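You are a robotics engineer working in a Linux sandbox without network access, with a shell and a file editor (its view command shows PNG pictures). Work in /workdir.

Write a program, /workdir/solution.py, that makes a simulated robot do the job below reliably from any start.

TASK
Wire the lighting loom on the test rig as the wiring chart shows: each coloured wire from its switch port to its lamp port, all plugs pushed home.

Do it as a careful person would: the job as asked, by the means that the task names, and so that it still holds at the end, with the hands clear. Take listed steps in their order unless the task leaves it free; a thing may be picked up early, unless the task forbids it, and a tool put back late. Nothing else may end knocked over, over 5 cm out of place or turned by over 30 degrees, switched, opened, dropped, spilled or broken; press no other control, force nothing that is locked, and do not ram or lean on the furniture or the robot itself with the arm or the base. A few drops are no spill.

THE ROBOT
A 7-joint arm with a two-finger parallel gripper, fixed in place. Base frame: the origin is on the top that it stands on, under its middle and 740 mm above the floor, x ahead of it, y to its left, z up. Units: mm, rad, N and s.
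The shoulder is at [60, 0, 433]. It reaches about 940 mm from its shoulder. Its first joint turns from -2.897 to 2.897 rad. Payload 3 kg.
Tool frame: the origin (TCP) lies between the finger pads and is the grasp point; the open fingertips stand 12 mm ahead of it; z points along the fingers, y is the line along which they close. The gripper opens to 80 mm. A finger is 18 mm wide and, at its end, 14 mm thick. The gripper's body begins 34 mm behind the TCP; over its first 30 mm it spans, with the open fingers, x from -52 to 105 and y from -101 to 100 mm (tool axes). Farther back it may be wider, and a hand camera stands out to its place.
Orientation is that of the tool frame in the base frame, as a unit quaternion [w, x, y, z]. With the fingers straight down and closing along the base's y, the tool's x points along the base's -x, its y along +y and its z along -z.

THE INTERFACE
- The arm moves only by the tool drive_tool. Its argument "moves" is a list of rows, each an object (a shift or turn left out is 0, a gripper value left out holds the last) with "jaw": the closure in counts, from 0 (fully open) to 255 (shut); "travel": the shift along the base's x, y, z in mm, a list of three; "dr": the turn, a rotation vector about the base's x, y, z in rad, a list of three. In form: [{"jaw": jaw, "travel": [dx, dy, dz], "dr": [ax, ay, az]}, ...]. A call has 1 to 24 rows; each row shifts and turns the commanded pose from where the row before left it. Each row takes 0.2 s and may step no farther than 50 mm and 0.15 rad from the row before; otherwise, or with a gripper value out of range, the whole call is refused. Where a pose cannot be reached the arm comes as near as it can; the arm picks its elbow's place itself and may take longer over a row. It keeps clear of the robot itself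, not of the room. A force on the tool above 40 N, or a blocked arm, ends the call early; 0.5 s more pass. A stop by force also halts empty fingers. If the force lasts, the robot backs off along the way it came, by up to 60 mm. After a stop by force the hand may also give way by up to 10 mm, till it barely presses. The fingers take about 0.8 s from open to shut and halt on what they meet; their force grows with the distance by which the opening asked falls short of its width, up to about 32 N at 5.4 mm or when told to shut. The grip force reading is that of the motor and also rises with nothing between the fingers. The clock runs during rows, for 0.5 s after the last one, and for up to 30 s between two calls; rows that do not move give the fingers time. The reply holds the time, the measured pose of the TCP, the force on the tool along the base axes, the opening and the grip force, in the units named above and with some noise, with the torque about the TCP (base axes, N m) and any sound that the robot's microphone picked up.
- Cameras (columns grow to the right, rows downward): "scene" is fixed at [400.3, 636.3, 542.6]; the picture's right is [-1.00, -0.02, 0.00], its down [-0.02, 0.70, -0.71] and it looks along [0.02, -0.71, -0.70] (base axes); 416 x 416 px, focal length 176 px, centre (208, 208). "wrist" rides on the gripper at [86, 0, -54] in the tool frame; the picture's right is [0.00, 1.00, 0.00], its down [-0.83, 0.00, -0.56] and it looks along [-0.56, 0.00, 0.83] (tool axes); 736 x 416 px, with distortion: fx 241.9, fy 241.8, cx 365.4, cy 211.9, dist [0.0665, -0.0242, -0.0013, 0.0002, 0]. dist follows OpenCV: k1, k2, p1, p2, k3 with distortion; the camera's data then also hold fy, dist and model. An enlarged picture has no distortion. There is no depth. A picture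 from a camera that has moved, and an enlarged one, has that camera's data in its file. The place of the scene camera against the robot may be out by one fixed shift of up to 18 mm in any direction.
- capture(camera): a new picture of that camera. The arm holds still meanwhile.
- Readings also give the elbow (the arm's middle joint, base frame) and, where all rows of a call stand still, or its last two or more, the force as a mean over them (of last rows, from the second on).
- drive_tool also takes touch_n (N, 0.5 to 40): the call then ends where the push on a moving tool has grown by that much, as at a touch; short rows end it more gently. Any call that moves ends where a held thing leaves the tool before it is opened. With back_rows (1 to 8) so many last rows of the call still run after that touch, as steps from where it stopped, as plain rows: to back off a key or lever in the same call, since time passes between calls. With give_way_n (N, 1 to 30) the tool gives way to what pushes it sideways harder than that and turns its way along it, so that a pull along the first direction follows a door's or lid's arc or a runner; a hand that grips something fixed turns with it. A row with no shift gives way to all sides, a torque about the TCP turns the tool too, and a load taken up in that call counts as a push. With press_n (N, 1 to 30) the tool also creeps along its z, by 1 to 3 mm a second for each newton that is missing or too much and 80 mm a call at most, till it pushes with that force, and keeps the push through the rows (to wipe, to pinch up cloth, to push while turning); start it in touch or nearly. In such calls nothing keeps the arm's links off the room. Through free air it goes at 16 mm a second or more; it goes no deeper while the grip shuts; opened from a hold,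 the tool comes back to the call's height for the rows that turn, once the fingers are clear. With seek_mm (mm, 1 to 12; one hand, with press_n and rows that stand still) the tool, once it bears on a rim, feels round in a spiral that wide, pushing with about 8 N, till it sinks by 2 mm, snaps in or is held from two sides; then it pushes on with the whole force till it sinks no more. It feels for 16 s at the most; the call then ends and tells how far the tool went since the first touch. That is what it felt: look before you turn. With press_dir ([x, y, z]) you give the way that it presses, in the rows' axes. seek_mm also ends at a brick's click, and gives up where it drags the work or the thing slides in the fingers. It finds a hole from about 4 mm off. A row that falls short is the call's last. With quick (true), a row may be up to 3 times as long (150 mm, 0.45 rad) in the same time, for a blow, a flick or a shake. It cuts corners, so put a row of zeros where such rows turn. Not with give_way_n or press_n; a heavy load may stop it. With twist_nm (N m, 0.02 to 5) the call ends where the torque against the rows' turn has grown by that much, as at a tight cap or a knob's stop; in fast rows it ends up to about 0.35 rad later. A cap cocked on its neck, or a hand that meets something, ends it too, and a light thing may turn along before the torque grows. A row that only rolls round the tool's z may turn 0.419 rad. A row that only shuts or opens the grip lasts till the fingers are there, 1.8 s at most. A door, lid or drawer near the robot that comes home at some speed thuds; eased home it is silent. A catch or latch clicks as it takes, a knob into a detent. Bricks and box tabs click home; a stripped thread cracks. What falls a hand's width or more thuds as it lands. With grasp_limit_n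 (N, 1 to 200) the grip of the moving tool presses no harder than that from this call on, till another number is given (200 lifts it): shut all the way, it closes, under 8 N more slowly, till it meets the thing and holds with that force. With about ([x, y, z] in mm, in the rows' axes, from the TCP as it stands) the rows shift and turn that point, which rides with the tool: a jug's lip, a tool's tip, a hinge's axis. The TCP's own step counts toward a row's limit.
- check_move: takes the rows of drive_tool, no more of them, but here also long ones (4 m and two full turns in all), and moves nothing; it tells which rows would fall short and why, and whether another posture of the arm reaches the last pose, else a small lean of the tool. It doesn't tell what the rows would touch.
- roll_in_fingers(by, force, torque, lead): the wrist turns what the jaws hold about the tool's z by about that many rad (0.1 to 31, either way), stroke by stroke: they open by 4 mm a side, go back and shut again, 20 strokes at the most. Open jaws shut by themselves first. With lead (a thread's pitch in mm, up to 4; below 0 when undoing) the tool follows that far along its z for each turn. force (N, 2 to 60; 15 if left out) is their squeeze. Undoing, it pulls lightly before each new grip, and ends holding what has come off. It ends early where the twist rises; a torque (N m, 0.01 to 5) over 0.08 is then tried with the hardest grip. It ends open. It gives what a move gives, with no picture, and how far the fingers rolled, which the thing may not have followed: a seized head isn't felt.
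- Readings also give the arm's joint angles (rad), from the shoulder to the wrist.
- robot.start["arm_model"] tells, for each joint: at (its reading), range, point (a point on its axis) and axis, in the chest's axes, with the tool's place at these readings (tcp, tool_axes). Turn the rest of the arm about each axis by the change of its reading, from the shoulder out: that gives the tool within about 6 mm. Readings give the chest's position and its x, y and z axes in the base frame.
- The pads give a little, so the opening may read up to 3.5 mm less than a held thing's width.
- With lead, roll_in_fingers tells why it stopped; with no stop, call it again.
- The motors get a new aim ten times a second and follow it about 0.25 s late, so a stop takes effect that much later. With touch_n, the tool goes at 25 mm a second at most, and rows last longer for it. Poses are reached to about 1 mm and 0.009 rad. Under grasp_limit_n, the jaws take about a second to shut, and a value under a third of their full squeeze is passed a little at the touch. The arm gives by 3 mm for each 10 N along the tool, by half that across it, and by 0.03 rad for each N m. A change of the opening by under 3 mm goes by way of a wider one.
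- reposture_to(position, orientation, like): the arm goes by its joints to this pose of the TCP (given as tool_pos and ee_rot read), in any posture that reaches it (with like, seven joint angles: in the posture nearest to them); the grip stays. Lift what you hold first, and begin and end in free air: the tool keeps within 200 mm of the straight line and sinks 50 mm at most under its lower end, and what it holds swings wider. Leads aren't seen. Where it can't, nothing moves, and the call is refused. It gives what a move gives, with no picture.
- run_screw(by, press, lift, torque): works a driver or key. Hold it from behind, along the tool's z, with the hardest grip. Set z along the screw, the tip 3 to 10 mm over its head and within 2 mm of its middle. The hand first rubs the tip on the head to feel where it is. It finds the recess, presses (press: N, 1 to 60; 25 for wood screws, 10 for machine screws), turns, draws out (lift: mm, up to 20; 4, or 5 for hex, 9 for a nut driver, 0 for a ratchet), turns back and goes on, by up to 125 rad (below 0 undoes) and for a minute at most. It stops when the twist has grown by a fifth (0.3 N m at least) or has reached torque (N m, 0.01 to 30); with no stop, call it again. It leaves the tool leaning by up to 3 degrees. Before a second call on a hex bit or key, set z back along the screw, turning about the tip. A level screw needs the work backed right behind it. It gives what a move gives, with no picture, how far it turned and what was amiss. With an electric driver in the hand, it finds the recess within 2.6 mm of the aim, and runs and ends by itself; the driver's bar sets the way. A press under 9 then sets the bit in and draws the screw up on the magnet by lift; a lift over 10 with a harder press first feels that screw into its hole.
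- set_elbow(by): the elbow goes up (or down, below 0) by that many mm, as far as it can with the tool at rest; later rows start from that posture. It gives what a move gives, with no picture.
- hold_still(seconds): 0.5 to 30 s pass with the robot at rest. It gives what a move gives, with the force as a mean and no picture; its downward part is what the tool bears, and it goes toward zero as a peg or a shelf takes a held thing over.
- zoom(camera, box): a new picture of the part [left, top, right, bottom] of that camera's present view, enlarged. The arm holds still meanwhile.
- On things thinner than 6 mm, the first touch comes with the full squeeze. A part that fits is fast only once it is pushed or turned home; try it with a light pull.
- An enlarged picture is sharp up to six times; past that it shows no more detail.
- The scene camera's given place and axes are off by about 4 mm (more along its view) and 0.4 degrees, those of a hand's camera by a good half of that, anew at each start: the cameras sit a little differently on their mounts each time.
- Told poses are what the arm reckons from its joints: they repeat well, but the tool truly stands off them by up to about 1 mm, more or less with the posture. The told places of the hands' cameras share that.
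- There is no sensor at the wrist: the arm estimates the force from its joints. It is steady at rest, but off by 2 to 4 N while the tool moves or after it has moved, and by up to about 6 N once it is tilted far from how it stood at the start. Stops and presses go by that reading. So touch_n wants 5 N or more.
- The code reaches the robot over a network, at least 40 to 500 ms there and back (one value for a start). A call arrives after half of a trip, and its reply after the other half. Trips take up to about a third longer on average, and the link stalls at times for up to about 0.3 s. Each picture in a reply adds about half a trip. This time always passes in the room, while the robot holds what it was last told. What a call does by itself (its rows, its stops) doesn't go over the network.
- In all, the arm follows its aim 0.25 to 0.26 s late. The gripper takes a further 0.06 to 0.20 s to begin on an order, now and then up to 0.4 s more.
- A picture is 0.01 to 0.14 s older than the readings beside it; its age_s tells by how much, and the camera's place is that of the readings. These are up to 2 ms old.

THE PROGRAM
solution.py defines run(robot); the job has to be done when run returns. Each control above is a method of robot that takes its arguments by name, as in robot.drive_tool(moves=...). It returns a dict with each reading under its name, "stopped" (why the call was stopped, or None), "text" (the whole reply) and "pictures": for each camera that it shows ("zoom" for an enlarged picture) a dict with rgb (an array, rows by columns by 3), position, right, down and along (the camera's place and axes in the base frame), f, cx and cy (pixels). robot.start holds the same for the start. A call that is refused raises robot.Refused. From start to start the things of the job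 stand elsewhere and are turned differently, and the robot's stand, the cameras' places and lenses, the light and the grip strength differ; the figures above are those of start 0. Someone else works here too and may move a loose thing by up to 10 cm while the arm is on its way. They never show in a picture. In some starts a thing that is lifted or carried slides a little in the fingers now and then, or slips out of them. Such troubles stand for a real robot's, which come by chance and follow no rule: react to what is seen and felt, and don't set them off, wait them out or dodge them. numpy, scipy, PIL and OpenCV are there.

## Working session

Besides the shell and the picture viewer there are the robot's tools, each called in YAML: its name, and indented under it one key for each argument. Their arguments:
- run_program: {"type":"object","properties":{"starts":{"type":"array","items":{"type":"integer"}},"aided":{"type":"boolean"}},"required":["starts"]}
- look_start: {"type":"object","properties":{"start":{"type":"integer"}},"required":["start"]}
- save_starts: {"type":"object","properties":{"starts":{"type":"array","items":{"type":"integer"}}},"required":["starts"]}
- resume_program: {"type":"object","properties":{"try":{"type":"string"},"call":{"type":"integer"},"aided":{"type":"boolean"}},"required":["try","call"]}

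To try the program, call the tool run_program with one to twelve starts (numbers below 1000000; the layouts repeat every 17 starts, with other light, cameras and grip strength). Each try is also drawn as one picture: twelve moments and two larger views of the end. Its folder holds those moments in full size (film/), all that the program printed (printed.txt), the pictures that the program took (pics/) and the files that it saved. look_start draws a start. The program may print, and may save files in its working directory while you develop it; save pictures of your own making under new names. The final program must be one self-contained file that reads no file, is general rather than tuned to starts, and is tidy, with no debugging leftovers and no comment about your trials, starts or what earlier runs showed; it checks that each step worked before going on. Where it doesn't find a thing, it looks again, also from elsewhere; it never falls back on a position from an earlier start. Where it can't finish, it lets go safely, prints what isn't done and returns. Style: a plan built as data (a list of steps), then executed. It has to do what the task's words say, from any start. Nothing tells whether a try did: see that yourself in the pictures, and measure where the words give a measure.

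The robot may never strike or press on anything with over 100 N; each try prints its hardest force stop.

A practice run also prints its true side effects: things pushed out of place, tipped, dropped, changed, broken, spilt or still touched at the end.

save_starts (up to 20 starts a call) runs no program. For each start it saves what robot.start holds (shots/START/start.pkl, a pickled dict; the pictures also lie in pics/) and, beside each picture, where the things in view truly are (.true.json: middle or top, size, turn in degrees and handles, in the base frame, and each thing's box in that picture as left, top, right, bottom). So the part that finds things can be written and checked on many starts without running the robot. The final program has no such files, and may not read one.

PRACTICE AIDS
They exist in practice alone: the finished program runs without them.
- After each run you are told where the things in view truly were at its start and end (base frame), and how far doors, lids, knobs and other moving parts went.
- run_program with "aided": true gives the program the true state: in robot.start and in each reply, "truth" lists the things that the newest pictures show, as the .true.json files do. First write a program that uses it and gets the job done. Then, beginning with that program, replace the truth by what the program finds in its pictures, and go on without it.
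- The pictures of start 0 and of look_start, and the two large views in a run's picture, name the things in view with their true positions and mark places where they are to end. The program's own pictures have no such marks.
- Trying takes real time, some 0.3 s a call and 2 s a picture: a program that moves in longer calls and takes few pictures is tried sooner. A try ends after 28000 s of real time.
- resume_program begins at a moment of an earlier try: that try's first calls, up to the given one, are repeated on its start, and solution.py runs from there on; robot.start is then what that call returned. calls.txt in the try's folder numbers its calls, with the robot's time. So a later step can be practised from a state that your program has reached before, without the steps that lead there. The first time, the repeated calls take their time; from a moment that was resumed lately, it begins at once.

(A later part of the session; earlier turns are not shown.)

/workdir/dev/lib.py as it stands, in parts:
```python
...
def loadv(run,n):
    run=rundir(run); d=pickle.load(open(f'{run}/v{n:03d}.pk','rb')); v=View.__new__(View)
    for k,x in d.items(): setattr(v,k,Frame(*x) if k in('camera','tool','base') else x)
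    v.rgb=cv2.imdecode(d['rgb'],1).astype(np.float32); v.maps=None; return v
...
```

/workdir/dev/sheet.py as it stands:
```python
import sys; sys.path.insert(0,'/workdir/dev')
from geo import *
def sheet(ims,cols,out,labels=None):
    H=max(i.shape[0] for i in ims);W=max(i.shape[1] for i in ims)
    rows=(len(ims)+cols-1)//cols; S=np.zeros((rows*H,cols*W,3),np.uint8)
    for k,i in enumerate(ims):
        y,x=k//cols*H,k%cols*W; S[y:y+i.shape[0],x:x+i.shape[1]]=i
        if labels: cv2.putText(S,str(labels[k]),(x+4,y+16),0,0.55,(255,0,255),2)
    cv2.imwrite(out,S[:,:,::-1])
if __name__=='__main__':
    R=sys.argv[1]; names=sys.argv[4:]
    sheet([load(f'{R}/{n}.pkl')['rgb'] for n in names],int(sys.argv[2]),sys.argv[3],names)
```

run_program:
  starts: [1,2,3,4,5,7,8,12]
  aided: true

```text
start 1: the program ran to its end; ended at 761 s after 588 calls; force stops 0; side effects: none; picture: runs/014_start1/film.png
truly, at the start (base frame, mm): blue wire middle [519.0, 564.0, 4.0]; blue bullet plug middle [651.0, 536.0, 6.0], turned -109.0 degrees; blue bullet plug middle [636.0, 498.0, 6.0], turned -112.0 degrees; black wire middle [480.0, 532.0, 3.0]; black bullet plug middle [586.0, 454.0, 6.0], turned -132.0 degrees; black bullet plug middle [561.0, 423.0, 6.0], turned -135.0 degrees; white wire middle [539.0, 496.0, 2.0]; white bullet plug middle [641.0, 410.0, 6.0], turned -136.0 degrees; white bullet plug middle [611.0, 380.0, 6.0], turned -138.0 degrees; yellow wire middle [367.0, 383.0, 3.0]; yellow bullet plug middle [489.0, 329.0, 6.0], turned -119.0 degrees; yellow bullet plug middle [468.0, 294.0, 6.0], turned -126.0 degrees; green wire middle [327.0, 333.0, 3.0]; green bullet plug middle [429.0, 250.0, 6.0], turned -131.0 degrees; green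 bullet plug middle [404.0, 221.0, 6.0], turned -139.0 degrees; red wire middle [262.0, 215.0, 2.0]
truly, at the end (base frame, mm): blue wire middle [603.0, 469.0, 20.0]; blue bullet plug middle [758.0, 451.0, 40.0], turned -135.0 degrees; blue bullet plug middle [616.0, 310.0, 40.0], turned -136.0 degrees; black wire middle [572.0, 448.0, 17.0]; black bullet plug middle [701.0, 395.0, 40.0], turned -135.0 degrees; black bullet plug middle [645.0, 338.0, 40.0], turned -135.0 degrees; white wire middle [605.0, 453.0, 16.0]; white bullet plug middle [729.0, 423.0, 40.0], turned -135.0 degrees; white bullet plug middle [653.0, 360.0, 6.0], turned -46.0 degrees; yellow wire middle [412.0, 265.0, 19.0]; yellow bullet plug middle [588.0, 282.0, 40.0], turned -135.0 degrees; yellow bullet plug middle [422.0, 116.0, 40.0], turned -135.0 degrees; green wire middle [373.0, 216.0, 23.0]; green bullet plug middle [530.0, 227.0, 40.0], turned -135.0 degrees; green bullet plug middle [344.0, 38.0, 40.0], turned -136.0 degrees; red wire middle [419.0, 206.0, 32.0]
Not done: white to SWITCH 4.

start 2: the program ran to its end; ended at 1108 s after 815 calls; force stops 2, the hardest at 78 N; side effects: none; picture: runs/014_start2/film.png
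truly, at the start (base frame, mm): blue wire middle [591.0, 563.0, 2.0]; blue bullet plug middle [719.0, 521.0, 6.0], turned -118.0 degrees; blue bullet plug middle [699.0, 483.0, 6.0], turned -118.0 degrees; black wire middle [515.0, 460.0, 2.0]; black bullet plug middle [647.0, 430.0, 6.0], turned -112.0 degrees; black bullet plug middle [630.0, 392.0, 6.0], turned -111.0 degrees; white wire middle [460.0, 396.0, 4.0]; white bullet plug middle [590.0, 359.0, 6.0], turned -113.0 degrees; white bullet plug middle [571.0, 320.0, 6.0], turned -113.0 degrees; yellow wire middle [410.0, 425.0, 4.0]; yellow bullet plug middle [509.0, 323.0, 6.0], turned -139.0 degrees; yellow bullet plug middle [463.0, 311.0, 6.0], turned -142.0 degrees; green wire middle [395.0, 349.0, 3.0]; green bullet plug middle [460.0, 238.0, 6.0], turned -163.0 degrees; green bullet plug middle [426.0, 213.0, 6.0], turned -160.0 degrees; red wire middle [290.0, 280.0, 2.0]
truly, at the end (base frame, mm): blue wire middle [601.0, 468.0, 20.0]; blue bullet plug middle [757.0, 452.0, 40.0], turned -135.0 degrees; blue bullet plug middle [616.0, 310.0, 40.0], turned -135.0 degrees; black wire middle [581.0, 458.0, 15.0]; black bullet plug middle [701.0, 395.0, 40.0], turned -135.0 degrees; black bullet plug middle [645.0, 339.0, 40.0], turned -136.0 degrees; white wire middle [559.0, 415.0, 17.0]; white bullet plug middle [729.0, 423.0, 40.0], turned -135.0 degrees; white bullet plug middle [559.0, 254.0, 40.0], turned -135.0 degrees; yellow wire middle [467.0, 262.0, 25.0]; yellow bullet plug middle [489.0, 251.0, 9.0], turned 128.0 degrees; yellow bullet plug middle [587.0, 283.0, 40.0], turned -134.0 degrees; green wire middle [388.0, 195.0, 34.0]; green bullet plug middle [344.0, 38.0, 40.0], turned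 -136.0 degrees; green bullet plug middle [531.0, 225.0, 40.0], turned -135.0 degrees; red wire middle [350.0, 215.0, 16.0]
Not done: yellow to TAIL LAMP: TAIL.

start 3: the program ran to its end; ended at 1110 s after 839 calls; force stops 0; side effects: none; picture: runs/014_start3/film.png
truly, at the start (base frame, mm): blue wire middle [757.0, -128.0, 2.0]; blue bullet plug middle [832.0, -240.0, 6.0], turned -155.0 degrees; blue bullet plug middle [794.0, -258.0, 6.0], turned -155.0 degrees; black wire middle [671.0, -154.0, 3.0]; black bullet plug middle [724.0, -276.0, 6.0], turned -165.0 degrees; black bullet plug middle [685.0, -289.0, 6.0], turned -172.0 degrees; white wire middle [629.0, -133.0, 3.0]; white bullet plug middle [639.0, -266.0, 6.0], turned -176.0 degrees; white bullet plug middle [598.0, -264.0, 6.0], turned 178.0 degrees; yellow wire middle [487.0, -132.0, 2.0]; yellow bullet plug middle [508.0, -249.0, 6.0], turned -155.0 degrees; yellow bullet plug middle [470.0, -267.0, 6.0], turned -155.0 degrees; green wire middle [441.0, -109.0, 5.0]; green bullet plug middle [422.0, -219.0, 7.0], turned 8.0 degrees; green bullet plug middle [383.0, -241.0, 6.0], turned -29.0 degrees; red wire middle [472.0, -25.0, 2.0]
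truly, at the end (base frame, mm): blue wire middle [707.0, -194.0, 19.0]; blue bullet plug middle [805.0, -316.0, 40.0], turned -180.0 degrees; blue bullet plug middle [605.0, -316.0, 40.0], turned 180.0 degrees; black wire middle [682.0, -195.0, 17.0]; black bullet plug middle [725.0, -316.0, 40.0], turned 180.0 degrees; black bullet plug middle [645.0, -316.0, 40.0], turned 180.0 degrees; white wire middle [628.0, -199.0, 19.0]; white bullet plug middle [768.0, -304.0, 9.0], turned -149.0 degrees; white bullet plug middle [525.0, -316.0, 40.0], turned 180.0 degrees; yellow wire middle [430.0, -203.0, 19.0]; yellow bullet plug middle [565.0, -316.0, 40.0], turned -180.0 degrees; yellow bullet plug middle [330.0, -316.0, 40.0], turned -180.0 degrees; green wire middle [365.0, -212.0, 23.0]; green bullet plug middle [220.0, -316.0, 40.0], turned -1.0 degrees; green bullet plug middle [485.0, -316.0, 40.0], turned 0.0 degrees; red wire middle [366.0, -191.0, 14.0]
Not done: blue to SWITCH 2, blue to HEADLAMP: HIGH, white to HEADLAMP: LOW.

start 4: the program ran to its end; ended at 780 s after 583 calls; force stops 0; side effects: none; picture: runs/014_start4/film.png
truly, at the start (base frame, mm): blue wire middle [416.0, 486.0, 0.0]; blue bullet plug middle [541.0, 429.0, 6.0], turned -130.0 degrees; blue bullet plug middle [507.0, 396.0, 6.0], turned -110.0 degrees; black wire middle [645.0, 475.0, 2.0]; black bullet plug middle [685.0, 346.0, 6.0], turned -171.0 degrees; black bullet plug middle [644.0, 340.0, 6.0], turned -172.0 degrees; white wire middle [505.0, 384.0, 2.0]; white bullet plug middle [609.0, 297.0, 6.0], turned -141.0 degrees; white bullet plug middle [576.0, 271.0, 6.0], turned -139.0 degrees; yellow wire middle [398.0, 258.0, 2.0]; yellow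 bullet plug middle [523.0, 208.0, 6.0], turned -121.0 degrees; yellow bullet plug middle [502.0, 172.0, 6.0], turned -121.0 degrees; green wire middle [314.0, 302.0, 3.0]; green bullet plug middle [411.0, 209.0, 6.0], turned -143.0 degrees; green bullet plug middle [377.0, 183.0, 6.0], turned -142.0 degrees; red wire middle [319.0, 212.0, 2.0]
truly, at the end (base frame, mm): blue wire middle [608.0, 400.0, 18.0]; blue bullet plug middle [758.0, 381.0, 40.0], turned -135.0 degrees; blue bullet plug middle [616.0, 240.0, 40.0], turned -136.0 degrees; black wire middle [590.0, 393.0, 13.0]; black bullet plug middle [701.0, 324.0, 40.0], turned -135.0 degrees; black bullet plug middle [644.0, 268.0, 40.0], turned -135.0 degrees; white wire middle [562.0, 349.0, 19.0]; white bullet plug middle [729.0, 353.0, 40.0], turned -135.0 degrees; white bullet plug middle [560.0, 183.0, 40.0], turned -135.0 degrees; yellow wire middle [411.0, 196.0, 18.0]; yellow bullet plug middle [588.0, 211.0, 40.0], turned -135.0 degrees; yellow bullet plug middle [422.0, 45.0, 40.0], turned -135.0 degrees; green wire middle [376.0, 147.0, 22.0]; green bullet plug middle [531.0, 155.0, 40.0], turned -135.0 degrees; green bullet plug middle [344.0, -33.0, 40.0], turned -136.0 degrees; red wire middle [323.0, 75.0, 13.0]
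Not done: red to SWITCH 6.

start 5: the program ran to its end; ended at 611 s after 502 calls; force stops 0; side effects: none; picture: runs/014_start5/film.png
truly, at the start (base frame, mm): blue wire middle [814.0, 27.0, 2.0]; black wire middle [749.0, 86.0, 3.0]; black bullet plug middle [746.0, -55.0, 6.0], turned 173.0 degrees; black bullet plug middle [720.0, -36.0, 6.0], turned 180.0 degrees; white wire middle [682.0, 8.0, 2.0]; white bullet plug middle [674.0, -123.0, 6.0], turned 173.0 degrees; white bullet plug middle [631.0, -119.0, 6.0], turned 166.0 degrees; yellow wire middle [547.0, 66.0, 2.0]; yellow bullet plug middle [580.0, -67.0, 6.0], turned -167.0 degrees; yellow bullet plug middle [538.0, -65.0, 6.0], turned -177.0 degrees; green wire middle [454.0, 0.0, 3.0]; green bullet plug middle [481.0, -129.0, 6.0], turned -170.0 degrees; green bullet plug middle [439.0, -136.0, 6.0], turned -170.0 degrees; red wire middle [476.0, 112.0, 2.0]; red bullet plug middle [490.0, -13.0, 6.0], turned 177.0 degrees; red bullet plug middle [461.0, -27.0, 6.0], turned -179.0 degrees
truly, at the end (base frame, mm): blue wire middle [752.0, -44.0, 21.0]; blue bullet plug middle [855.0, -166.0, 40.0], turned -179.0 degrees; blue bullet plug middle [655.0, -166.0, 40.0], turned -180.0 degrees; black wire middle [734.0, -39.0, 13.0]; black bullet plug middle [775.0, -166.0, 40.0], turned -180.0 degrees; black bullet plug middle [695.0, -166.0, 40.0], turned -179.0 degrees; white wire middle [687.0, -52.0, 19.0]; white bullet plug middle [815.0, -166.0, 40.0], turned -180.0 degrees; white bullet plug middle [575.0, -166.0, 40.0], turned -180.0 degrees; yellow wire middle [499.0, -48.0, 19.0]; yellow bullet plug middle [615.0, -167.0, 40.0], turned -180.0 degrees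; yellow bullet plug middle [380.0, -164.0, 40.0], turned 180.0 degrees; green wire middle [425.0, -135.0, 33.0]; green bullet plug middle [535.0, -166.0, 40.0], turned -180.0 degrees; green bullet plug middle [270.0, -166.0, 40.0], turned 179.0 degrees; red wire middle [446.0, -73.0, 18.0]
All seven wires are plugged in as the chart shows.

start 7: the program ran to its end; ended at 802 s after 676 calls; force stops 0; side effects: none; picture: runs/014_start7/film.png
truly, at the start (base frame, mm): blue wire middle [546.0, 438.0, 2.0]; blue bullet plug middle [653.0, 356.0, 6.0], turned -136.0 degrees; blue bullet plug middle [623.0, 327.0, 6.0], turned -136.0 degrees; black wire middle [468.0, 362.0, 2.0]; black bullet plug middle [564.0, 273.0, 6.0], turned -153.0 degrees; black bullet plug middle [530.0, 239.0, 6.0], turned -141.0 degrees; white wire middle [605.0, 304.0, 3.0]; white bullet plug middle [645.0, 179.0, 6.0], turned -168.0 degrees; white bullet plug middle [603.0, 171.0, 6.0], turned -168.0 degrees; yellow wire middle [512.0, 252.0, 2.0]; yellow bullet plug middle [572.0, 130.0, 6.0], turned -163.0 degrees; yellow bullet plug middle [531.0, 121.0, 6.0], turned -160.0 degrees; green wire middle [411.0, 193.0, 3.0]; green bullet plug middle [497.0, 86.0, 6.0], turned -147.0 degrees; green bullet plug middle [482.0, 87.0, 6.0], turned -145.0 degrees; red wire middle [391.0, 135.0, 3.0]
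truly, at the end (base frame, mm): blue wire middle [637.0, 291.0, 18.0]; blue bullet plug middle [793.0, 275.0, 40.0], turned -136.0 degrees; blue bullet plug middle [652.0, 133.0, 40.0], turned -136.0 degrees; black wire middle [606.0, 258.0, 22.0]; black bullet plug middle [736.0, 218.0, 40.0], turned -134.0 degrees; black bullet plug middle [680.0, 162.0, 40.0], turned -135.0 degrees; white wire middle [750.0, 242.0, 30.0]; white bullet plug middle [652.0, 164.0, 6.0], turned -65.0 degrees; white bullet plug middle [671.0, 153.0, 6.0], turned -34.0 degrees; yellow wire middle [457.0, 105.0, 20.0]; yellow bullet plug middle [623.0, 105.0, 40.0], turned -135.0 degrees; yellow bullet plug middle [457.0, -61.0, 40.0], turned -135.0 degrees; green wire middle [430.0, 54.0, 16.0]; green bullet plug middle [380.0, -105.0, 6.0], turned -176.0 degrees; green bullet plug middle [567.0, 48.0, 40.0], turned -135.0 degrees; red wire middle [386.0, 42.0, 17.0]
Not done: white to SWITCH 4, white to HEADLAMP: LOW, green to INDICATOR: LEFT.

start 8: the program ran to its end; ended at 28 s after 18 calls; force stops 0; side effects: none; picture: runs/014_start8/film.png
truly, at the start (base frame, mm): blue wire middle [694.0, 461.0, 2.0]; blue bullet plug middle [757.0, 342.0, 6.0], turned -161.0 degrees; blue bullet plug middle [717.0, 328.0, 6.0], turned -161.0 degrees; black wire middle [541.0, 377.0, 3.0]; black bullet plug middle [658.0, 310.0, 6.0], turned -130.0 degrees; black bullet plug middle [632.0, 277.0, 6.0], turned -131.0 degrees; white wire middle [608.0, 330.0, 3.0]; white bullet plug middle [695.0, 229.0, 6.0], turned -145.0 degrees; white bullet plug middle [660.0, 205.0, 6.0], turned -145.0 degrees; yellow wire middle [433.0, 180.0, 3.0]; yellow bullet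 plug middle [571.0, 164.0, 6.0], turned -102.0 degrees; yellow bullet plug middle [550.0, 128.0, 6.0], turned -107.0 degrees; green wire middle [346.0, 148.0, 4.0]; green bullet plug middle [459.0, 120.0, 6.0], turned -123.0 degrees; green bullet plug middle [478.0, 86.0, 6.0], turned -113.0 degrees; red wire middle [358.0, 102.0, 2.0]
truly, at the end (base frame, mm): blue wire middle [694.0, 461.0, 2.0]; blue bullet plug middle [757.0, 342.0, 6.0], turned -161.0 degrees; blue bullet plug middle [717.0, 328.0, 6.0], turned -161.0 degrees; black wire middle [541.0, 377.0, 3.0]; black bullet plug middle [658.0, 310.0, 6.0], turned -130.0 degrees; black bullet plug middle [632.0, 277.0, 6.0], turned -131.0 degrees; white wire middle [608.0, 330.0, 3.0]; white bullet plug middle [695.0, 229.0, 6.0], turned -145.0 degrees; white bullet plug middle [660.0, 205.0, 6.0], turned -145.0 degrees; yellow wire middle [433.0, 180.0, 3.0]; yellow bullet plug middle [571.0, 164.0, 6.0], turned -102.0 degrees; yellow bullet plug middle [550.0, 128.0, 6.0], turned -107.0 degrees; green wire middle [346.0, 148.0, 4.0]; green bullet plug middle [459.0, 120.0, 6.0], turned -123.0 degrees; green bullet plug middle [478.0, 86.0, 6.0], turned -113.0 degrees; red wire middle [358.0, 102.0, 2.0]
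Not done: no wire is plugged in.

start 12: the program ran to its end; ended at 1146 s after 1578 calls; force stops 0; side effects: none; picture: runs/014_start12/film.png
truly, at the start (base frame, mm): blue wire middle [761.0, -54.0, 3.0]; blue bullet plug middle [845.0, -158.0, 6.0], turned -151.0 degrees; blue bullet plug middle [809.0, -182.0, 6.0], turned -151.0 degrees; black wire middle [718.0, 36.0, 2.0]; black bullet plug middle [733.0, -96.0, 6.0], turned 174.0 degrees; black bullet plug middle [690.0, -97.0, 6.0], turned 178.0 degrees; white wire middle [582.0, -34.0, 3.0]; white bullet plug middle [653.0, -150.0, 6.0], turned -156.0 degrees; white bullet plug middle [617.0, -162.0, 6.0], turned -161.0 degrees; yellow wire middle [537.0, -1.0, 3.0]; yellow bullet plug middle [544.0, -132.0, 6.0], turned -179.0 degrees; yellow bullet plug middle [519.0, -135.0, 6.0], turned 178.0 degrees; green wire middle [476.0, 10.0, 2.0]; green bullet plug middle [473.0, -125.0, 6.0], turned 170.0 degrees; green bullet plug middle [432.0, -117.0, 6.0], turned 170.0 degrees; red wire middle [395.0, -48.0, 2.0]
truly, at the end (base frame, mm): blue wire middle [759.0, -96.0, 19.0]; blue bullet plug middle [855.0, -216.0, 40.0], turned 180.0 degrees; blue bullet plug middle [655.0, -216.0, 40.0], turned 180.0 degrees; black wire middle [714.0, -95.0, 15.0]; black bullet plug middle [775.0, -216.0, 40.0], turned -180.0 degrees; black bullet plug middle [695.0, -216.0, 40.0], turned 180.0 degrees; white wire middle [694.0, -100.0, 21.0]; white bullet plug middle [815.0, -216.0, 40.0], turned -180.0 degrees; white bullet plug middle [575.0, -216.0, 40.0], turned 180.0 degrees; yellow wire middle [477.0, -103.0, 19.0]; yellow bullet plug middle [615.0, -215.0, 40.0],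 turned -180.0 degrees; yellow bullet plug middle [380.0, -217.0, 40.0], turned -180.0 degrees; green wire middle [415.0, -110.0, 22.0]; green bullet plug middle [535.0, -216.0, 40.0], turned 180.0 degrees; green bullet plug middle [270.0, -216.0, 40.0], turned 180.0 degrees; red wire middle [419.0, -90.0, 17.0]
Not done: black to HEADLAMP: EARTH, blue to HEADLAMP: HIGH, white to HEADLAMP: LOW.
```

```bash
cd /workdir; dev/lg.sh 14 | wc; dev/lg.sh 14 | grep "####\|order\|TROUBLE\|checks\|STRAI\|FORCE\|pop\|thud" | cut -c1-130 | uniq -f1 -c
```

```text
    878    8176   46459
      1 ##### 014_start1
      1 order bla bla blu blu ora ora red red yel yel whi whi whi whi whi gre gre whi whi whi whi whi whi whi whi
      1 [9] STRAIGHTEN [2.7 0.8 -1.7 2.4 0.4 0.9 1.4]
     12 [97] TROUBLE white SWITCH 4 the plug is out of reach
      1 checks 39 overlap min 0.51 dx -3.3 4.7
      1 ##### 014_start2
      1 order whi whi bla bla blu blu ora ora red red yel yel yel yel yel yel gre gre gre gre gre gre gre gre gre gre
      1 [9] STRAIGHTEN [2.7 0.8 -1.7 2.4 0.4 0.9 1.4]
      1 [80] TROUBLE yellow SWITCH 3 the hand did not get where it was sent
      1 [100] ! FORCE1 74N None [-100. 17.1 15.6] [0.4 -0.7 2.9]
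      4 [114] TROUBLE yellow TAIL LAMP: TAIL no loose yellow plug was found
      4 [164] TROUBLE green SWITCH 5 no loose green plug was found
      3 [208] TROUBLE green INDICATOR: LEFT no loose green plug was found
      1 [244] ! FORCE8 78N thud [-114.8 58.7 24.4] [1.2 -0.2 -0.6]
      1 [244] TROUBLE green INDICATOR: LEFT the hand did not get where it was sent
      1 checks 11 overlap min 0.46 dx -1.9 9.7
      1 ##### 014_start3
      1 order bla bla whi whi whi whi whi blu blu red red yel yel gre gre ora ora whi whi whi whi blu blu blu blu blu blu blu blu
      1 [33] TROUBLE white HEADLAMP: LOW a finger came down on something
      1 [38] TROUBLE white HEADLAMP: LOW there is no plug in HEADLAMP: LOW
      2 [47] TROUBLE white HEADLAMP: LOW the fingers missed the white plug
      4 [134] TROUBLE white HEADLAMP: LOW the plug is out of reach
      4 [157] TROUBLE blue SWITCH 2 the plug is out of reach
      1 [205] TROUBLE blue HEADLAMP: HIGH the plug is out of reach
      1 [222] TROUBLE blue HEADLAMP: HIGH no loose blue plug was found
      2 [230] TROUBLE blue HEADLAMP: HIGH the plug is out of reach
      1 [240] TROUBLE take the hand clear the hand did not get where it was sent
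      1 checks 24 overlap min -1.0 dx -0.2 2.8
      1 ##### 014_start4
      1 order yel yel blu blu bla bla whi whi whi whi gre gre red red red red red ora ora red red red red red red red red
      1 [10] STRAIGHTEN [1.3 -0.4 -1.4 3. -0.5 0.4 1.3]
      2 [48] TROUBLE white SWITCH 4 the fingers missed the white plug
     12 [91] TROUBLE red SWITCH 6 the plug is out of reach
      1 checks 39 overlap min 0.51 dx -0.8 8.1
      1 ##### 014_start5
      1 order bla bla whi whi gre gre gre red red ora ora yel yel blu blu
      1 [9] STRAIGHTEN [2.2 0.4 -2. 2.5 -0.1 0.9 1.8]
      1 [47] TROUBLE green INDICATOR: LEFT the hand did not get where it was sent
      1 checks 14 overlap min 0.43 dx -2.0 10.6
      1 ##### 014_start7
      1 order bla bla blu blu ora ora gre gre gre gre gre red red yel yel whi whi whi whi whi whi whi whi whi whi whi whi whi whi whi whi 
      1 [10] STRAIGHTEN [1.1 -0.4 -1.5 2.9 -0.6 0.5 1. ]
      1 [62] TROUBLE green INDICATOR: LEFT there is no plug in INDICATOR: LEFT
      3 [70] TROUBLE green INDICATOR: LEFT the plug is out of reach
      4 [106] TROUBLE white HEADLAMP: LOW the plug is out of reach
      4 [118] TROUBLE white SWITCH 4 the plug is out of reach
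      4 [137] TROUBLE white HEADLAMP: LOW the plug is out of reach
      4 [149] TROUBLE white SWITCH 4 the plug is out of reach
      4 [161] TROUBLE green INDICATOR: LEFT the plug is out of reach
      4 [180] TROUBLE white HEADLAMP: LOW the plug is out of reach
      4 [192] TROUBLE white SWITCH 4 the plug is out of reach
      4 [204] TROUBLE green INDICATOR: LEFT the plug is out of reach
      1 checks 33 overlap min 0.51 dx -1.2 3.4
      1 ##### 014_start8
      1 order 
      3 [2] TROUBLE locate the rig the ports do not lie as expected
      1 ##### 014_start12
      1 order bla bla blu blu whi whi red red yel yel gre gre gre ora ora ora ora ora bla bla bla bla blu blu blu blu whi whi whi whi bla 
      1 [77] TROUBLE green INDICATOR: LEFT the hand did not get where it was sent
      1 [78] STRAIGHTEN [-2.5 0.2 1.9 3. 0. 0.4 1. ]
      3 [91] TROUBLE orange INDICATOR: RIGHT a finger came down on something
      4 [156] TROUBLE black HEADLAMP: EARTH the plug is out of reach
      4 [213] TROUBLE blue HEADLAMP: HIGH the plug is out of reach
      4 [241] TROUBLE white HEADLAMP: LOW no loose white plug was found
      4 [300] TROUBLE black HEADLAMP: EARTH the plug is out of reach
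      1 [349] TROUBLE take the hand clear the hand did not get where it was sent
      1 checks 25 overlap min -1.0 dx -1.4 1.8
```

```bash
cd /workdir && cat runs/014_start8/log.txt; sed -n '/^\[2[89]\]/,/^\[53\]/p' runs/014_start3/log.txt | sed 's/  */ /g' | cut -c1-130; grep -h "check \|=====" runs/014_start3/log.txt | sed 's/  */ /g' | sed -n '18,34p'; grep "=====" runs/014_start12/log.txt | sed -n '17,20p'; sed -n '/^\[56\] ==/,/^\[71\]/p' runs/014_start7/log.txt | sed 's/  */ /g' | cut -c1-130
```

```text
[1] rig 0.96
[2] calib [-6.4 -6.5  0. ] [-0. -0.  0.] 2.85 [11]
[2] TROUBLE locate the rig the ports do not lie as expected
[3] rig 0.95
[4] calib [-5.7 -7.6  0. ] [-0. -0.  0.] 2.84 [11]
[4] TROUBLE locate the rig the ports do not lie as expected
[5] rig 0.95
[6] calib [-5.2 -8.5  0. ] [-0. -0.  0.] 2.81 [11]
[6] TROUBLE locate the rig the ports do not lie as expected
[28] shut 9.9 [-0.3 -0.2 0.6] [-0.4 0.1 1.2]
[29] port [ 0. -0. 0.1]
[29] ! None snap [-20.4 -0.2 50.3] [-15. -4.8 4.3]
[29] pushed snap [ 0.9 -0.2 -0.2] [-15. -4.8 4.3] 9.9
[29] ===== white HEADLAMP: LOW 153.0 [ 0.3 0.9 -0.6 2.1 0.9 0.3 0.5]
[32] inspect whi(-48,114,7.0 h-8 p-0.01)
[32] grip leaning cost 1.7 [-21. -0. 9.8] skew 0.00 lean 0.30 20.0 [ 0. -20. 0.] refused 0
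[33] recheck -1.0 7.3
[33] ! TOUCH5 None [-69.4 117. 23.3] [-1.5 -1.2 1.8]
[33] TROUBLE plug the white wire into HEADLAMP: LOW a finger came down on something
[33] ===== white HEADLAMP: LOW 172.9 [ 0.4 1.1 -0.7 1.8 0.7 0.5 1. ]
[36] inspect whi(-35,126,7.0 h1 p-0.01)
[36] grip leaning cost 1.6 [-21. 0. 9.8] skew 0.00 lean 0.30 20.0 [-16. -8. 0.] refused 0
[37] recheck 0.93 3.4
[37] shut 9.9 [-0.8 0.4 0.4] [-1.6 0.2 1.5]
[38] port [0. 0. 0.2]
[38] pushed [2.7 0.2 0.8] [-8.8 -0.7 1.3] 9.9
[38] TROUBLE plug the white wire into HEADLAMP: LOW there is no plug in HEADLAMP: LOW
[38] ===== white HEADLAMP: LOW 218.7 [ 0.1 1.4 -0.8 1.1 0.6 0.8 1.1]
[43] survey whi(-15,238,16.5 h21 p-0.45)
[46] inspect whi(-15,237,16.6 h22 p-0.43)
[46] grip wire cost 12.6 [-92.3 -24.8 -16.8] skew 0.00 lean 0.35 12 [-4. -4. 0.] refused 0
[47] recheck -1.0 0.0
[47] shut 0.0 [-0.3 0.5 0. ] [-1.3 0.3 2.3]
[47] TROUBLE plug the white wire into HEADLAMP: LOW the fingers missed the white plug
[47] ===== white HEADLAMP: LOW 260.3 [ 0.1 1. -0.4 1.7 0.8 0.2 -0.1]
[50] inspect whi(-19,251,12.4 h22 p-0.36)
[50] grip wire cost 11.0 [-56.2 -3.8 -0.9] skew 0.00 lean 0.35 12 [0. 4. 0.] refused 0
[51] recheck -1.0 0.0
[51] shut 0.0 [0.6 0.7 0.5] [-1.4 -0.6 2.4]
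[51] TROUBLE plug the white wire into HEADLAMP: LOW the fingers missed the white plug
[51] ===== blue HEADLAMP: HIGH 283.7 [ 0.2 1.2 -0.6 1.5 0.7 0.4 0.3]
[54] inspect blu(-60,273,6.1 h26 p-0.01) blu(-78,311,6.0 h27 p-0.03)
[54] grip leaning cost 4.1 [-21. 0. 9.8] skew 0.15 lean 0.30 19.6 None refused 0
[55] shut 9.9 [-0.4 -0. 0.5] [-1.3 -1.4 0.2]
[55] roll 0.15
[56] port None
[56] ! None snap [-21.9 278.2 50.2] [-14.9 -6.4 1.3]
[56] pushed snap [-0.6 -0.2 0. ] [-14.9 -6.4 1.3] 9.9
[56] ===== blue SWITCH 2 317.5 [ 0.1 1.4 -0.7 1.1 0.7 0.7 1. ]
[59] inspect blu(-53,274,6.6 h37 p-0.01)
[59] grip leaning cost 2.5 [-21. 0. 9.8] skew -0.15 lean 0.30 23.6 [-20. -8. 0.] refused 0
[60] shut 9.9 [ 0.2 0.3 -0.2] [-2.1 -1.5 0.4]
[61] port [ 0. -0.1 0.2]
[61] ! None snap [-23.3 79.8 49.6] [-19.1 -4.1 2.9]
[61] pushed snap [-2.5 -0.1 -0.2] [-19.1 -4.1 2.9] 9.9
[61] ===== red SWITCH 6 356.4 [ 0.3 1.1 -0.7 1.9 0.9 0.4 0.7]
[64] inspect red(-188,-104,6.7 h-3 p-0.04) red(-144,-64,6.1 h3 p0.02)
[64] grip leaning cost 5.2 [-16. 0. 9.8] skew 0.00 lean 0.30 20.0 None refused 0
[65] shut 9.9 [-0.8 1.8 1.6] [-2.6 0.9 5.7]
[66] port [0. 0.1 0.1]
[66] ! None snap [-16.2 -80.5 50.9] [-13.6 -4. 4.1]
[66] pushed snap [ 0.5 -0.5 -0.6] [-13.6 -4. 4.1] 9.9
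[66] ===== red TAIL LAMP: STOP 389.9 [ 0.1 0.8 -0.5 2.3 1.1 0.1 0.2]
[69] inspect red(-186,-108,6.8 h-1 p0.00)
[69] grip leaning cost 0.0 [-21. -0. 9.8] skew 0.00 lean 0.30 20.0 None refused 0
[70] shut 10.3 [-0.3 -0.4 -0.2] [-0.7 -0.5 2.4]
[71] port [ 0. -0.1 0.4]
[71] ! None snap [ -21. -236.1 49.5] [-18. -0.7 0.5]
[71] pushed snap [ 0.3 -1. -0.5] [-18. -0.7 0.5] 10.3
[71] ===== yellow SWITCH 3 424.1 [-0.6 0.6 -0.1 2.7 0.5 -0.4 0.4]
[74] inspect yel(-48,-51,6.6 h25 p0.02) yel(-65,-12,6.9 h32 p0.01)
[74] grip leaning cost 0.5 [-21. -0. 9.8] skew 0.00 lean 0.30 20.0 [0. 0. 0.] refused 0
[75] shut 10.3 [ 0.7 0.1 -0.3] [-0.1 0.1 2.1]
[76] port [ 0. -0. 0.2]
[76] ! None snap [-20.2 39.5 49.6] [-15.9 -4.4 3.9]
[76] pushed snap [ 0.3 -0.4 -0.1] [-15.9 -4.4 3.9] 10.3
[76] ===== yellow TAIL LAMP: TAIL 460.3 [ 0.1 0.9 -0.5 2.1 0.5 0.2 0.8]
[79] inspect yel(-43,-55,6.3 h10 p0.01)
[79] grip leaning cost 0.5 [-21. 0. 9.8] skew 0.00 lean 0.30 20.0 [0. 0. 0.] refused 0
[80] shut 9.9 [-0.4 0.3 0.3] [-0.4 -0.8 2.3]
[81] port [0. 0. 0.2]
[81] ! None snap [ -21.2 -195.6 49.9] [-21.1 -2.4 4.2]
[81] pushed snap [ 0.1 -0.5 -0.4] [-21.1 -2.4 4.2] 9.9
[81] ===== green SWITCH 5 496.1 [-0.4 0.6 -0.2 2.7 0.5 -0.3 0.5]
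[84] inspect gre(-45,-155,6.0 h122 p0.08) gre(-11,-175,6.8 h-41 p-0.03)
[87] inspect gre(-45,-155,6.5 h121 p0.05) gre(-11,-176,6.9 h-41 p-0.05)
[87] grip wire cost 14.3 [-68.9 -9.8 7.8] skew 0.00 lean 0.00 12 [0. 8. 0.] refused 0
[88] recheck -1.0 0.0
[88] shut 1.1 [-0.2 -0.1 0.3] [-1.8 -0.6 1.1]
[88] RELOCATE gre(-55,-102,7.5 h0 p0.00)
[91] inspect gre(-35,-149,5.8 h78 p0.06) gre(-55,-83,6.2 h28 p-0.04)
[91] grip leaning cost 8.9 [-21. 0. 9.8] skew -0.15 lean 0.30 23.6 [ 8. -16. 0.] refused 0
[92] shut 10.3 [ 0.1 -0.1 -0.4] [-1.3 -0.4 2.2]
[93] port [0. 0.3 0.2]
[93] ! None snap [-20.1 -40.5 49.5] [-13.7 -6.5 2.8]
[93] pushed snap [ 0.8 -0.6 -0.1] [-13.7 -6.5 2.8] 10.3
[93] ===== green INDICATOR: LEFT 571.8 [ 0. 0.7 -0.4 2.3 0.4 0.1 0.8]
[96] inspect gre(-26,-149,5.3 h61 p-0.02)
[96] grip wire cost 14.4 [-83.7 11.9 9.2] skew 0.00 lean 0.35 12 [ 0. 16. 0.] refused 0
[97] recheck -1.0 0.0
[97] shut 1.1 [-0.2 -0.2 -0.1] [-0.8 1.1 1.6]
[97] RELOCATE gre(-55,-90,8.6 h0 p0.00)
[100] inspect gre(-64,-111,6.2 h-10 p-0.11)
[100] grip leaning cost 4.4 [-11. 2. 9.] skew 0.00 lean 0.19 20.0 [16. -8. 0.] refused 0
[101] shut 10.3 [0.2 0.5 0.3] [-1.6 0.5 1.3]
[102] port [ 0. -0. 0.4]
[102] ! TOUCH8 None [ -23.7 -305.7 49.2] [-5.1 -0.3 0.3]
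[102] ! stopped in row 3: it sank and bears again, or is held from two sides; the commanded pose is now the measured one None [ -1
[102] pushed [-0.6 -0.6 -1.6] [-2.4 0.6 0.8] 10.3
[102] ! None snap [ -22. -305.5 48.1] [-18.3 -4.1 0.9]
[102] pushed snap [ 0. -0.5 0.1] [-18.3 -4.1 0.9] 10.3
[102] ===== orange INDICATOR: RIGHT 661.3 [ 0.1 0.8 -0.7 2.6 2.5 0.2 -1.4]
[105] inspect ora(-72,-283,5.3 h-5 p0.01) ora(-69,-242,6.2 h-7 p0.01)
[105] grip leaning cost 1.6 [-21. 0. 9.8] skew 0.00 lean 0.30 20.0 [-16. -8. 0.] refused 0
[106] shut 9.9 [-0.1 -0.1 0.6] [-1.9 -0.1 2.6]
[107] port [ 0. -0. 0.4]
[107] ! None snap [ -20.4 -345.6 50.7] [-17.8 -1.3 -1.6]
[107] pushed snap [ 0.7 -0.6 -0.1] [-17.8 -1.3 -1.6] 9.9
[107] ===== orange SWITCH 7 698.2 [ 0.2 0.8 -0.8 2.7 2.3 0.4 -1.2]
[110] inspect ora(-66,-237,6.3 h9 p0.02)
[110] grip wire cost 8.0 [-69.8 -2.6 6.8] skew 0.00 lean 0.00 12 None refused 0
[111] shut 1.1 [-0.1 0.3 0.3] [-1.6 -0.2 2. ]
[111] RELOCATE ora(-118,-264,7.7 h0 p0.00)
[114] inspect ora(-111,-240,6.6 h25 p0.01)
[114] grip leaning cost 4.3 [-16. 0. 9.8] skew 0.00 lean 0.30 16.0 [ 0. -4. 0.] refused 0
[115] shut 10.3 [-0.4 0.6 1. ] [-1.6 -0.8 1.5]
[116] port [ 0. -0.1 0.1]
[116] ! None snap [ -15.8 -120.9 50.9] [-15.6 -2.7 2.5]
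[116] pushed snap [ 0.3 -0.8 -0. ] [-15.6 -2.7 2.5] 10.3
[123] check HEADLAMP: EARTH -1.0 [0. 0. 0.]
[123] check SWITCH 1 -1.0 [0. 0. 0.]
[123] check SWITCH 2 -1.0 [0. 0. 0.]
[123] check HEADLAMP: HIGH -1.0 [0. 0. 0.]
[123] check TAIL LAMP: TAIL 0.93 [ 2.4 0.2 -0. ]
[123] check SWITCH 3 0.92 [-0.2 -0.8 1. ]
[123] check SWITCH 4 0.81 [ 1.2 -1.9 2.9]
[123] check SWITCH 5 0.91 [ 0.9 -3.2 2.7]
[123] check INDICATOR: LEFT 0.92 [ 2.3 0.2 -1.3]
[123] check SWITCH 6 0.92 [ 1. -2.6 2.6]
[123] check TAIL LAMP: STOP 0.94 [ 2.6 0.5 -1.5]
[123] check SWITCH 7 0.91 [ 1.8 -1.2 1.8]
[123] check INDICATOR: RIGHT 0.93 [2.1 0.2 0.4]
[123] roll 0.45
[123] pushed [-0.1 -0.1 -0.3] [-16.1 -10. 5.1] 10.6
[123] roll 0.25
[123] pushed [ 0.6 -0.5 -0.6] [-12.1 -4.6 1.7] 10.3
[123] roll 0.1
[123] ===== white HEADLAMP: LOW 808.2 [-0.3 1. -0.1 1.3 2.8 -0.6 -1.6]
[126] inspect
[131] survey whi(-17,261,8.5 h29 p-0.30)
[134] inspect whi(-17,261,7.7 h28 p-0.30)
[134] TROUBLE plug the white wire into HEADLAMP: LOW the plug is out of reach
[134] ===== white HEADLAMP: LOW 832.7 [-1.1 0.6 0.6 2.1 2.8 -0.6 -1.9]
[137] inspect whi(-16,263,6.0 h28 p-0.30)
[137] TROUBLE plug the white wire into HEADLAMP: LOW the plug is out of reach
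[137] ===== white HEADLAMP: LOW 839.0 [-1. 0.6 0.5 2. 2.9 -0.6 -1.9]
[140] inspect whi(-19,262,7.8 h29 p-0.29)
[140] TROUBLE plug the white wire into HEADLAMP: LOW the plug is out of reach
[140] ===== white HEADLAMP: LOW 845.2 [-1. 0.7 0.5 1.9 2.8 -0.6 -1.9]
[143] inspect whi(-15,262,6.2 h25 p-0.27)
[143] TROUBLE plug the white wire into HEADLAMP: LOW the plug is out of reach
[143] ===== blue SWITCH 2 851.5 [-0.9 0.7 0.5 1.9 2.9 -0.6 -1.9]
[148] survey blu(20,330,13.6 h-12 p0.15)
[154] survey
[157] inspect blu(12,321,17.8 h-10 p0.14) blu(3,302,27.3 h-11 p0.16)
[157] TROUBLE plug the blue wire into SWITCH 2 the plug is out of reach
[157] ===== blue SWITCH 2 887.6 [-1.2 0.6 0.6 2.1 2.8 -0.6 -1.9]
[160] inspect blu(8,318,18.1 h-14 p0.20) blu(4,301,27.1 h-13 p0.18)
[160] TROUBLE plug the blue wire into SWITCH 2 the plug is out of reach
[160] ===== blue SWITCH 2 894.2 [-1.1 0.6 0.5 2. 2.9 -0.6 -1.9]
[163] inspect
[168] survey blu(15,323,15.8 h-21 p0.23) blu(12,309,24.2 h-12 p0.15)
[171] inspect blu(9,321,16.4 h-15 p0.22) blu(5,309,23.1 h-9 p0.17)
[171] TROUBLE plug the blue wire into SWITCH 2 the plug is out of reach
[171] ===== blue SWITCH 2 919.0 [-1.1 0.6 0.6 2.1 2.9 -0.6 -1.9]
[174] inspect blu(9,313,20.3 h-13 p0.23) blu(-10,269,43.1 h-17 p0.24)
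[177] inspect blu(13,327,13.0 h-9 p0.19)
[180] inspect
[185] survey blu(18,333,11.9 h-11 p0.16)
[191] survey
[194] inspect blu(10,325,16.4 h-7 p0.13) blu(4,302,27.5 h-11 p0.16)
[194] TROUBLE plug the blue wire into SWITCH 2 the plug is out of reach
[194] ===== blue HEADLAMP: HIGH 974.2 [-1.2 0.6 0.6 2.1 2.9 -0.6 -2. ]
[197] inspect
[202] survey blu(9,322,17.2 h-9 p0.16) blu(9,304,26.4 h-12 p0.14)
[205] inspect blu(5,305,25.0 h-10 p0.17)
[205] TROUBLE plug the blue wire into HEADLAMP: HIGH the plug is out of reach
[205] ===== blue HEADLAMP: HIGH 997.5 [-1.1 0.6 0.6 2.1 2.8 -0.6 -1.9]
[208] inspect blu(-11,271,42.4 h-17 p0.24)
[211] inspect
[216] survey
[222] survey
[222] TROUBLE plug the blue wire into HEADLAMP: HIGH no loose blue plug was found
[222] ===== blue HEADLAMP: HIGH 1036.4 [-1.4 0.5 0.7 2.2 2.8 -0.6 -2. ]
[227] survey blu(17,327,14.6 h-14 p0.17) blu(14,312,22.9 h-9 p0.11)
[230] inspect blu(14,319,17.8 h-13 p0.17) blu(7,304,25.6 h-11 p0.16)
[230] TROUBLE plug the blue wire into HEADLAMP: HIGH the plug is out of reach
[230] ===== blue HEADLAMP: HIGH 1057.1 [-1.1 0.6 0.6 2.1 2.9 -0.6 -1.9]
[233] inspect blu(15,326,13.0 h-13 p0.22)
[233] TROUBLE plug the blue wire into HEADLAMP: HIGH the plug is out of reach
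[240] check HEADLAMP: EARTH -1.0 [0. 0. 0.]
[240] check SWITCH 1 -1.0 [0. 0. 0.]
[240] check TAIL LAMP: TAIL 0.93 [ 2.8 0.3 -0.4]
[240] check SWITCH 3 0.91 [ 1. -4.4 2.8]
[240] check SWITCH 4 0.85 [2.2 1.1 1.1]
[240] check SWITCH 5 0.91 [ 1.6 -1.2 1.4]
[240] check INDICATOR: LEFT 0.92 [0.9 0.8 1.4]
[240] check SWITCH 6 0.92 [ 2.2 -0.6 1.1]
[240] check TAIL LAMP: STOP 0.94 [1.7 0. 0.1]
[240] check SWITCH 7 0.93 [ 0.6 -2.9 4.3]
[240] check INDICATOR: RIGHT 0.93 [1.1 1. 2.1]
[240] roll 0.45
[240] pushed [ 0.1 -0.3 0.3] [-14. -9.1 2.6] 10.6
[240] roll 0.25
[240] pushed [-0.7 -0.4 -0.8] [-12.7 -4.7 2.2] 10.3
[240] TROUBLE take the hand clear the hand did not get where it was sent
[81] ===== green SWITCH 5 496.1 [-0.4 0.6 -0.2 2.7 0.5 -0.3 0.5]
[88] recheck -1.0 0.0
[93] ===== green INDICATOR: LEFT 571.8 [ 0. 0.7 -0.4 2.3 0.4 0.1 0.8]
[97] recheck -1.0 0.0
[102] ===== orange INDICATOR: RIGHT 661.3 [ 0.1 0.8 -0.7 2.6 2.5 0.2 -1.4]
[107] ===== orange SWITCH 7 698.2 [ 0.2 0.8 -0.8 2.7 2.3 0.4 -1.2]
[123] check HEADLAMP: EARTH -1.0 [0. 0. 0.]
[123] check SWITCH 1 -1.0 [0. 0. 0.]
[123] check SWITCH 2 -1.0 [0. 0. 0.]
[123] check HEADLAMP: HIGH -1.0 [0. 0. 0.]
[123] check TAIL LAMP: TAIL 0.93 [ 2.4 0.2 -0. ]
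[123] check SWITCH 3 0.92 [-0.2 -0.8 1. ]
[123] check SWITCH 4 0.81 [ 1.2 -1.9 2.9]
[123] check SWITCH 5 0.91 [ 0.9 -3.2 2.7]
[123] check INDICATOR: LEFT 0.92 [ 2.3 0.2 -1.3]
[123] check SWITCH 6 0.92 [ 1. -2.6 2.6]
[123] check TAIL LAMP: STOP 0.94 [ 2.6 0.5 -1.5]
[99] ===== orange INDICATOR: RIGHT 537.6 [-0.2  0.5  0.1  3.   1.  -0.4  1.4]
[108] ===== orange SWITCH 7 593.0 [ 0.8  1.  -0.8  2.8  2.4  0.5 -0.6]
[124] ===== black HEADLAMP: EARTH 670.8 [-0.1  1.1 -0.   1.2  2.6 -0.5 -1.2]
[156] ===== black HEADLAMP: EARTH 728.9 [-1.1  0.8  0.7  2.1  2.5 -0.5 -1.5]
```

```bash
cd /workdir/dev && cat > vw.py <<'E'
from lib import *
ims=[];lab=[]
W=int(os.environ.get('W',520))
for a in sys.argv[1:]:
    r,ns=a.split('=')
    for n in ns.split(','):
        im=loadv(r,int(n)).rgb.astype(np.uint8); s=min(W/im.shape[1],W*0.566/im.shape[0])
        ims.append(cv2.resize(im,None,fx=s,fy=s,interpolation=cv2.INTER_AREA)); lab.append(f'{r}={n}')
sheet(ims,1560//W,'/tmp/a.png',lab)
E
python3 vw.py 14:8=2 14:3=32,38,41,47,134 14:7=61,62,70,106 14:1=97 14:4=91
```

```text
(no output)
```

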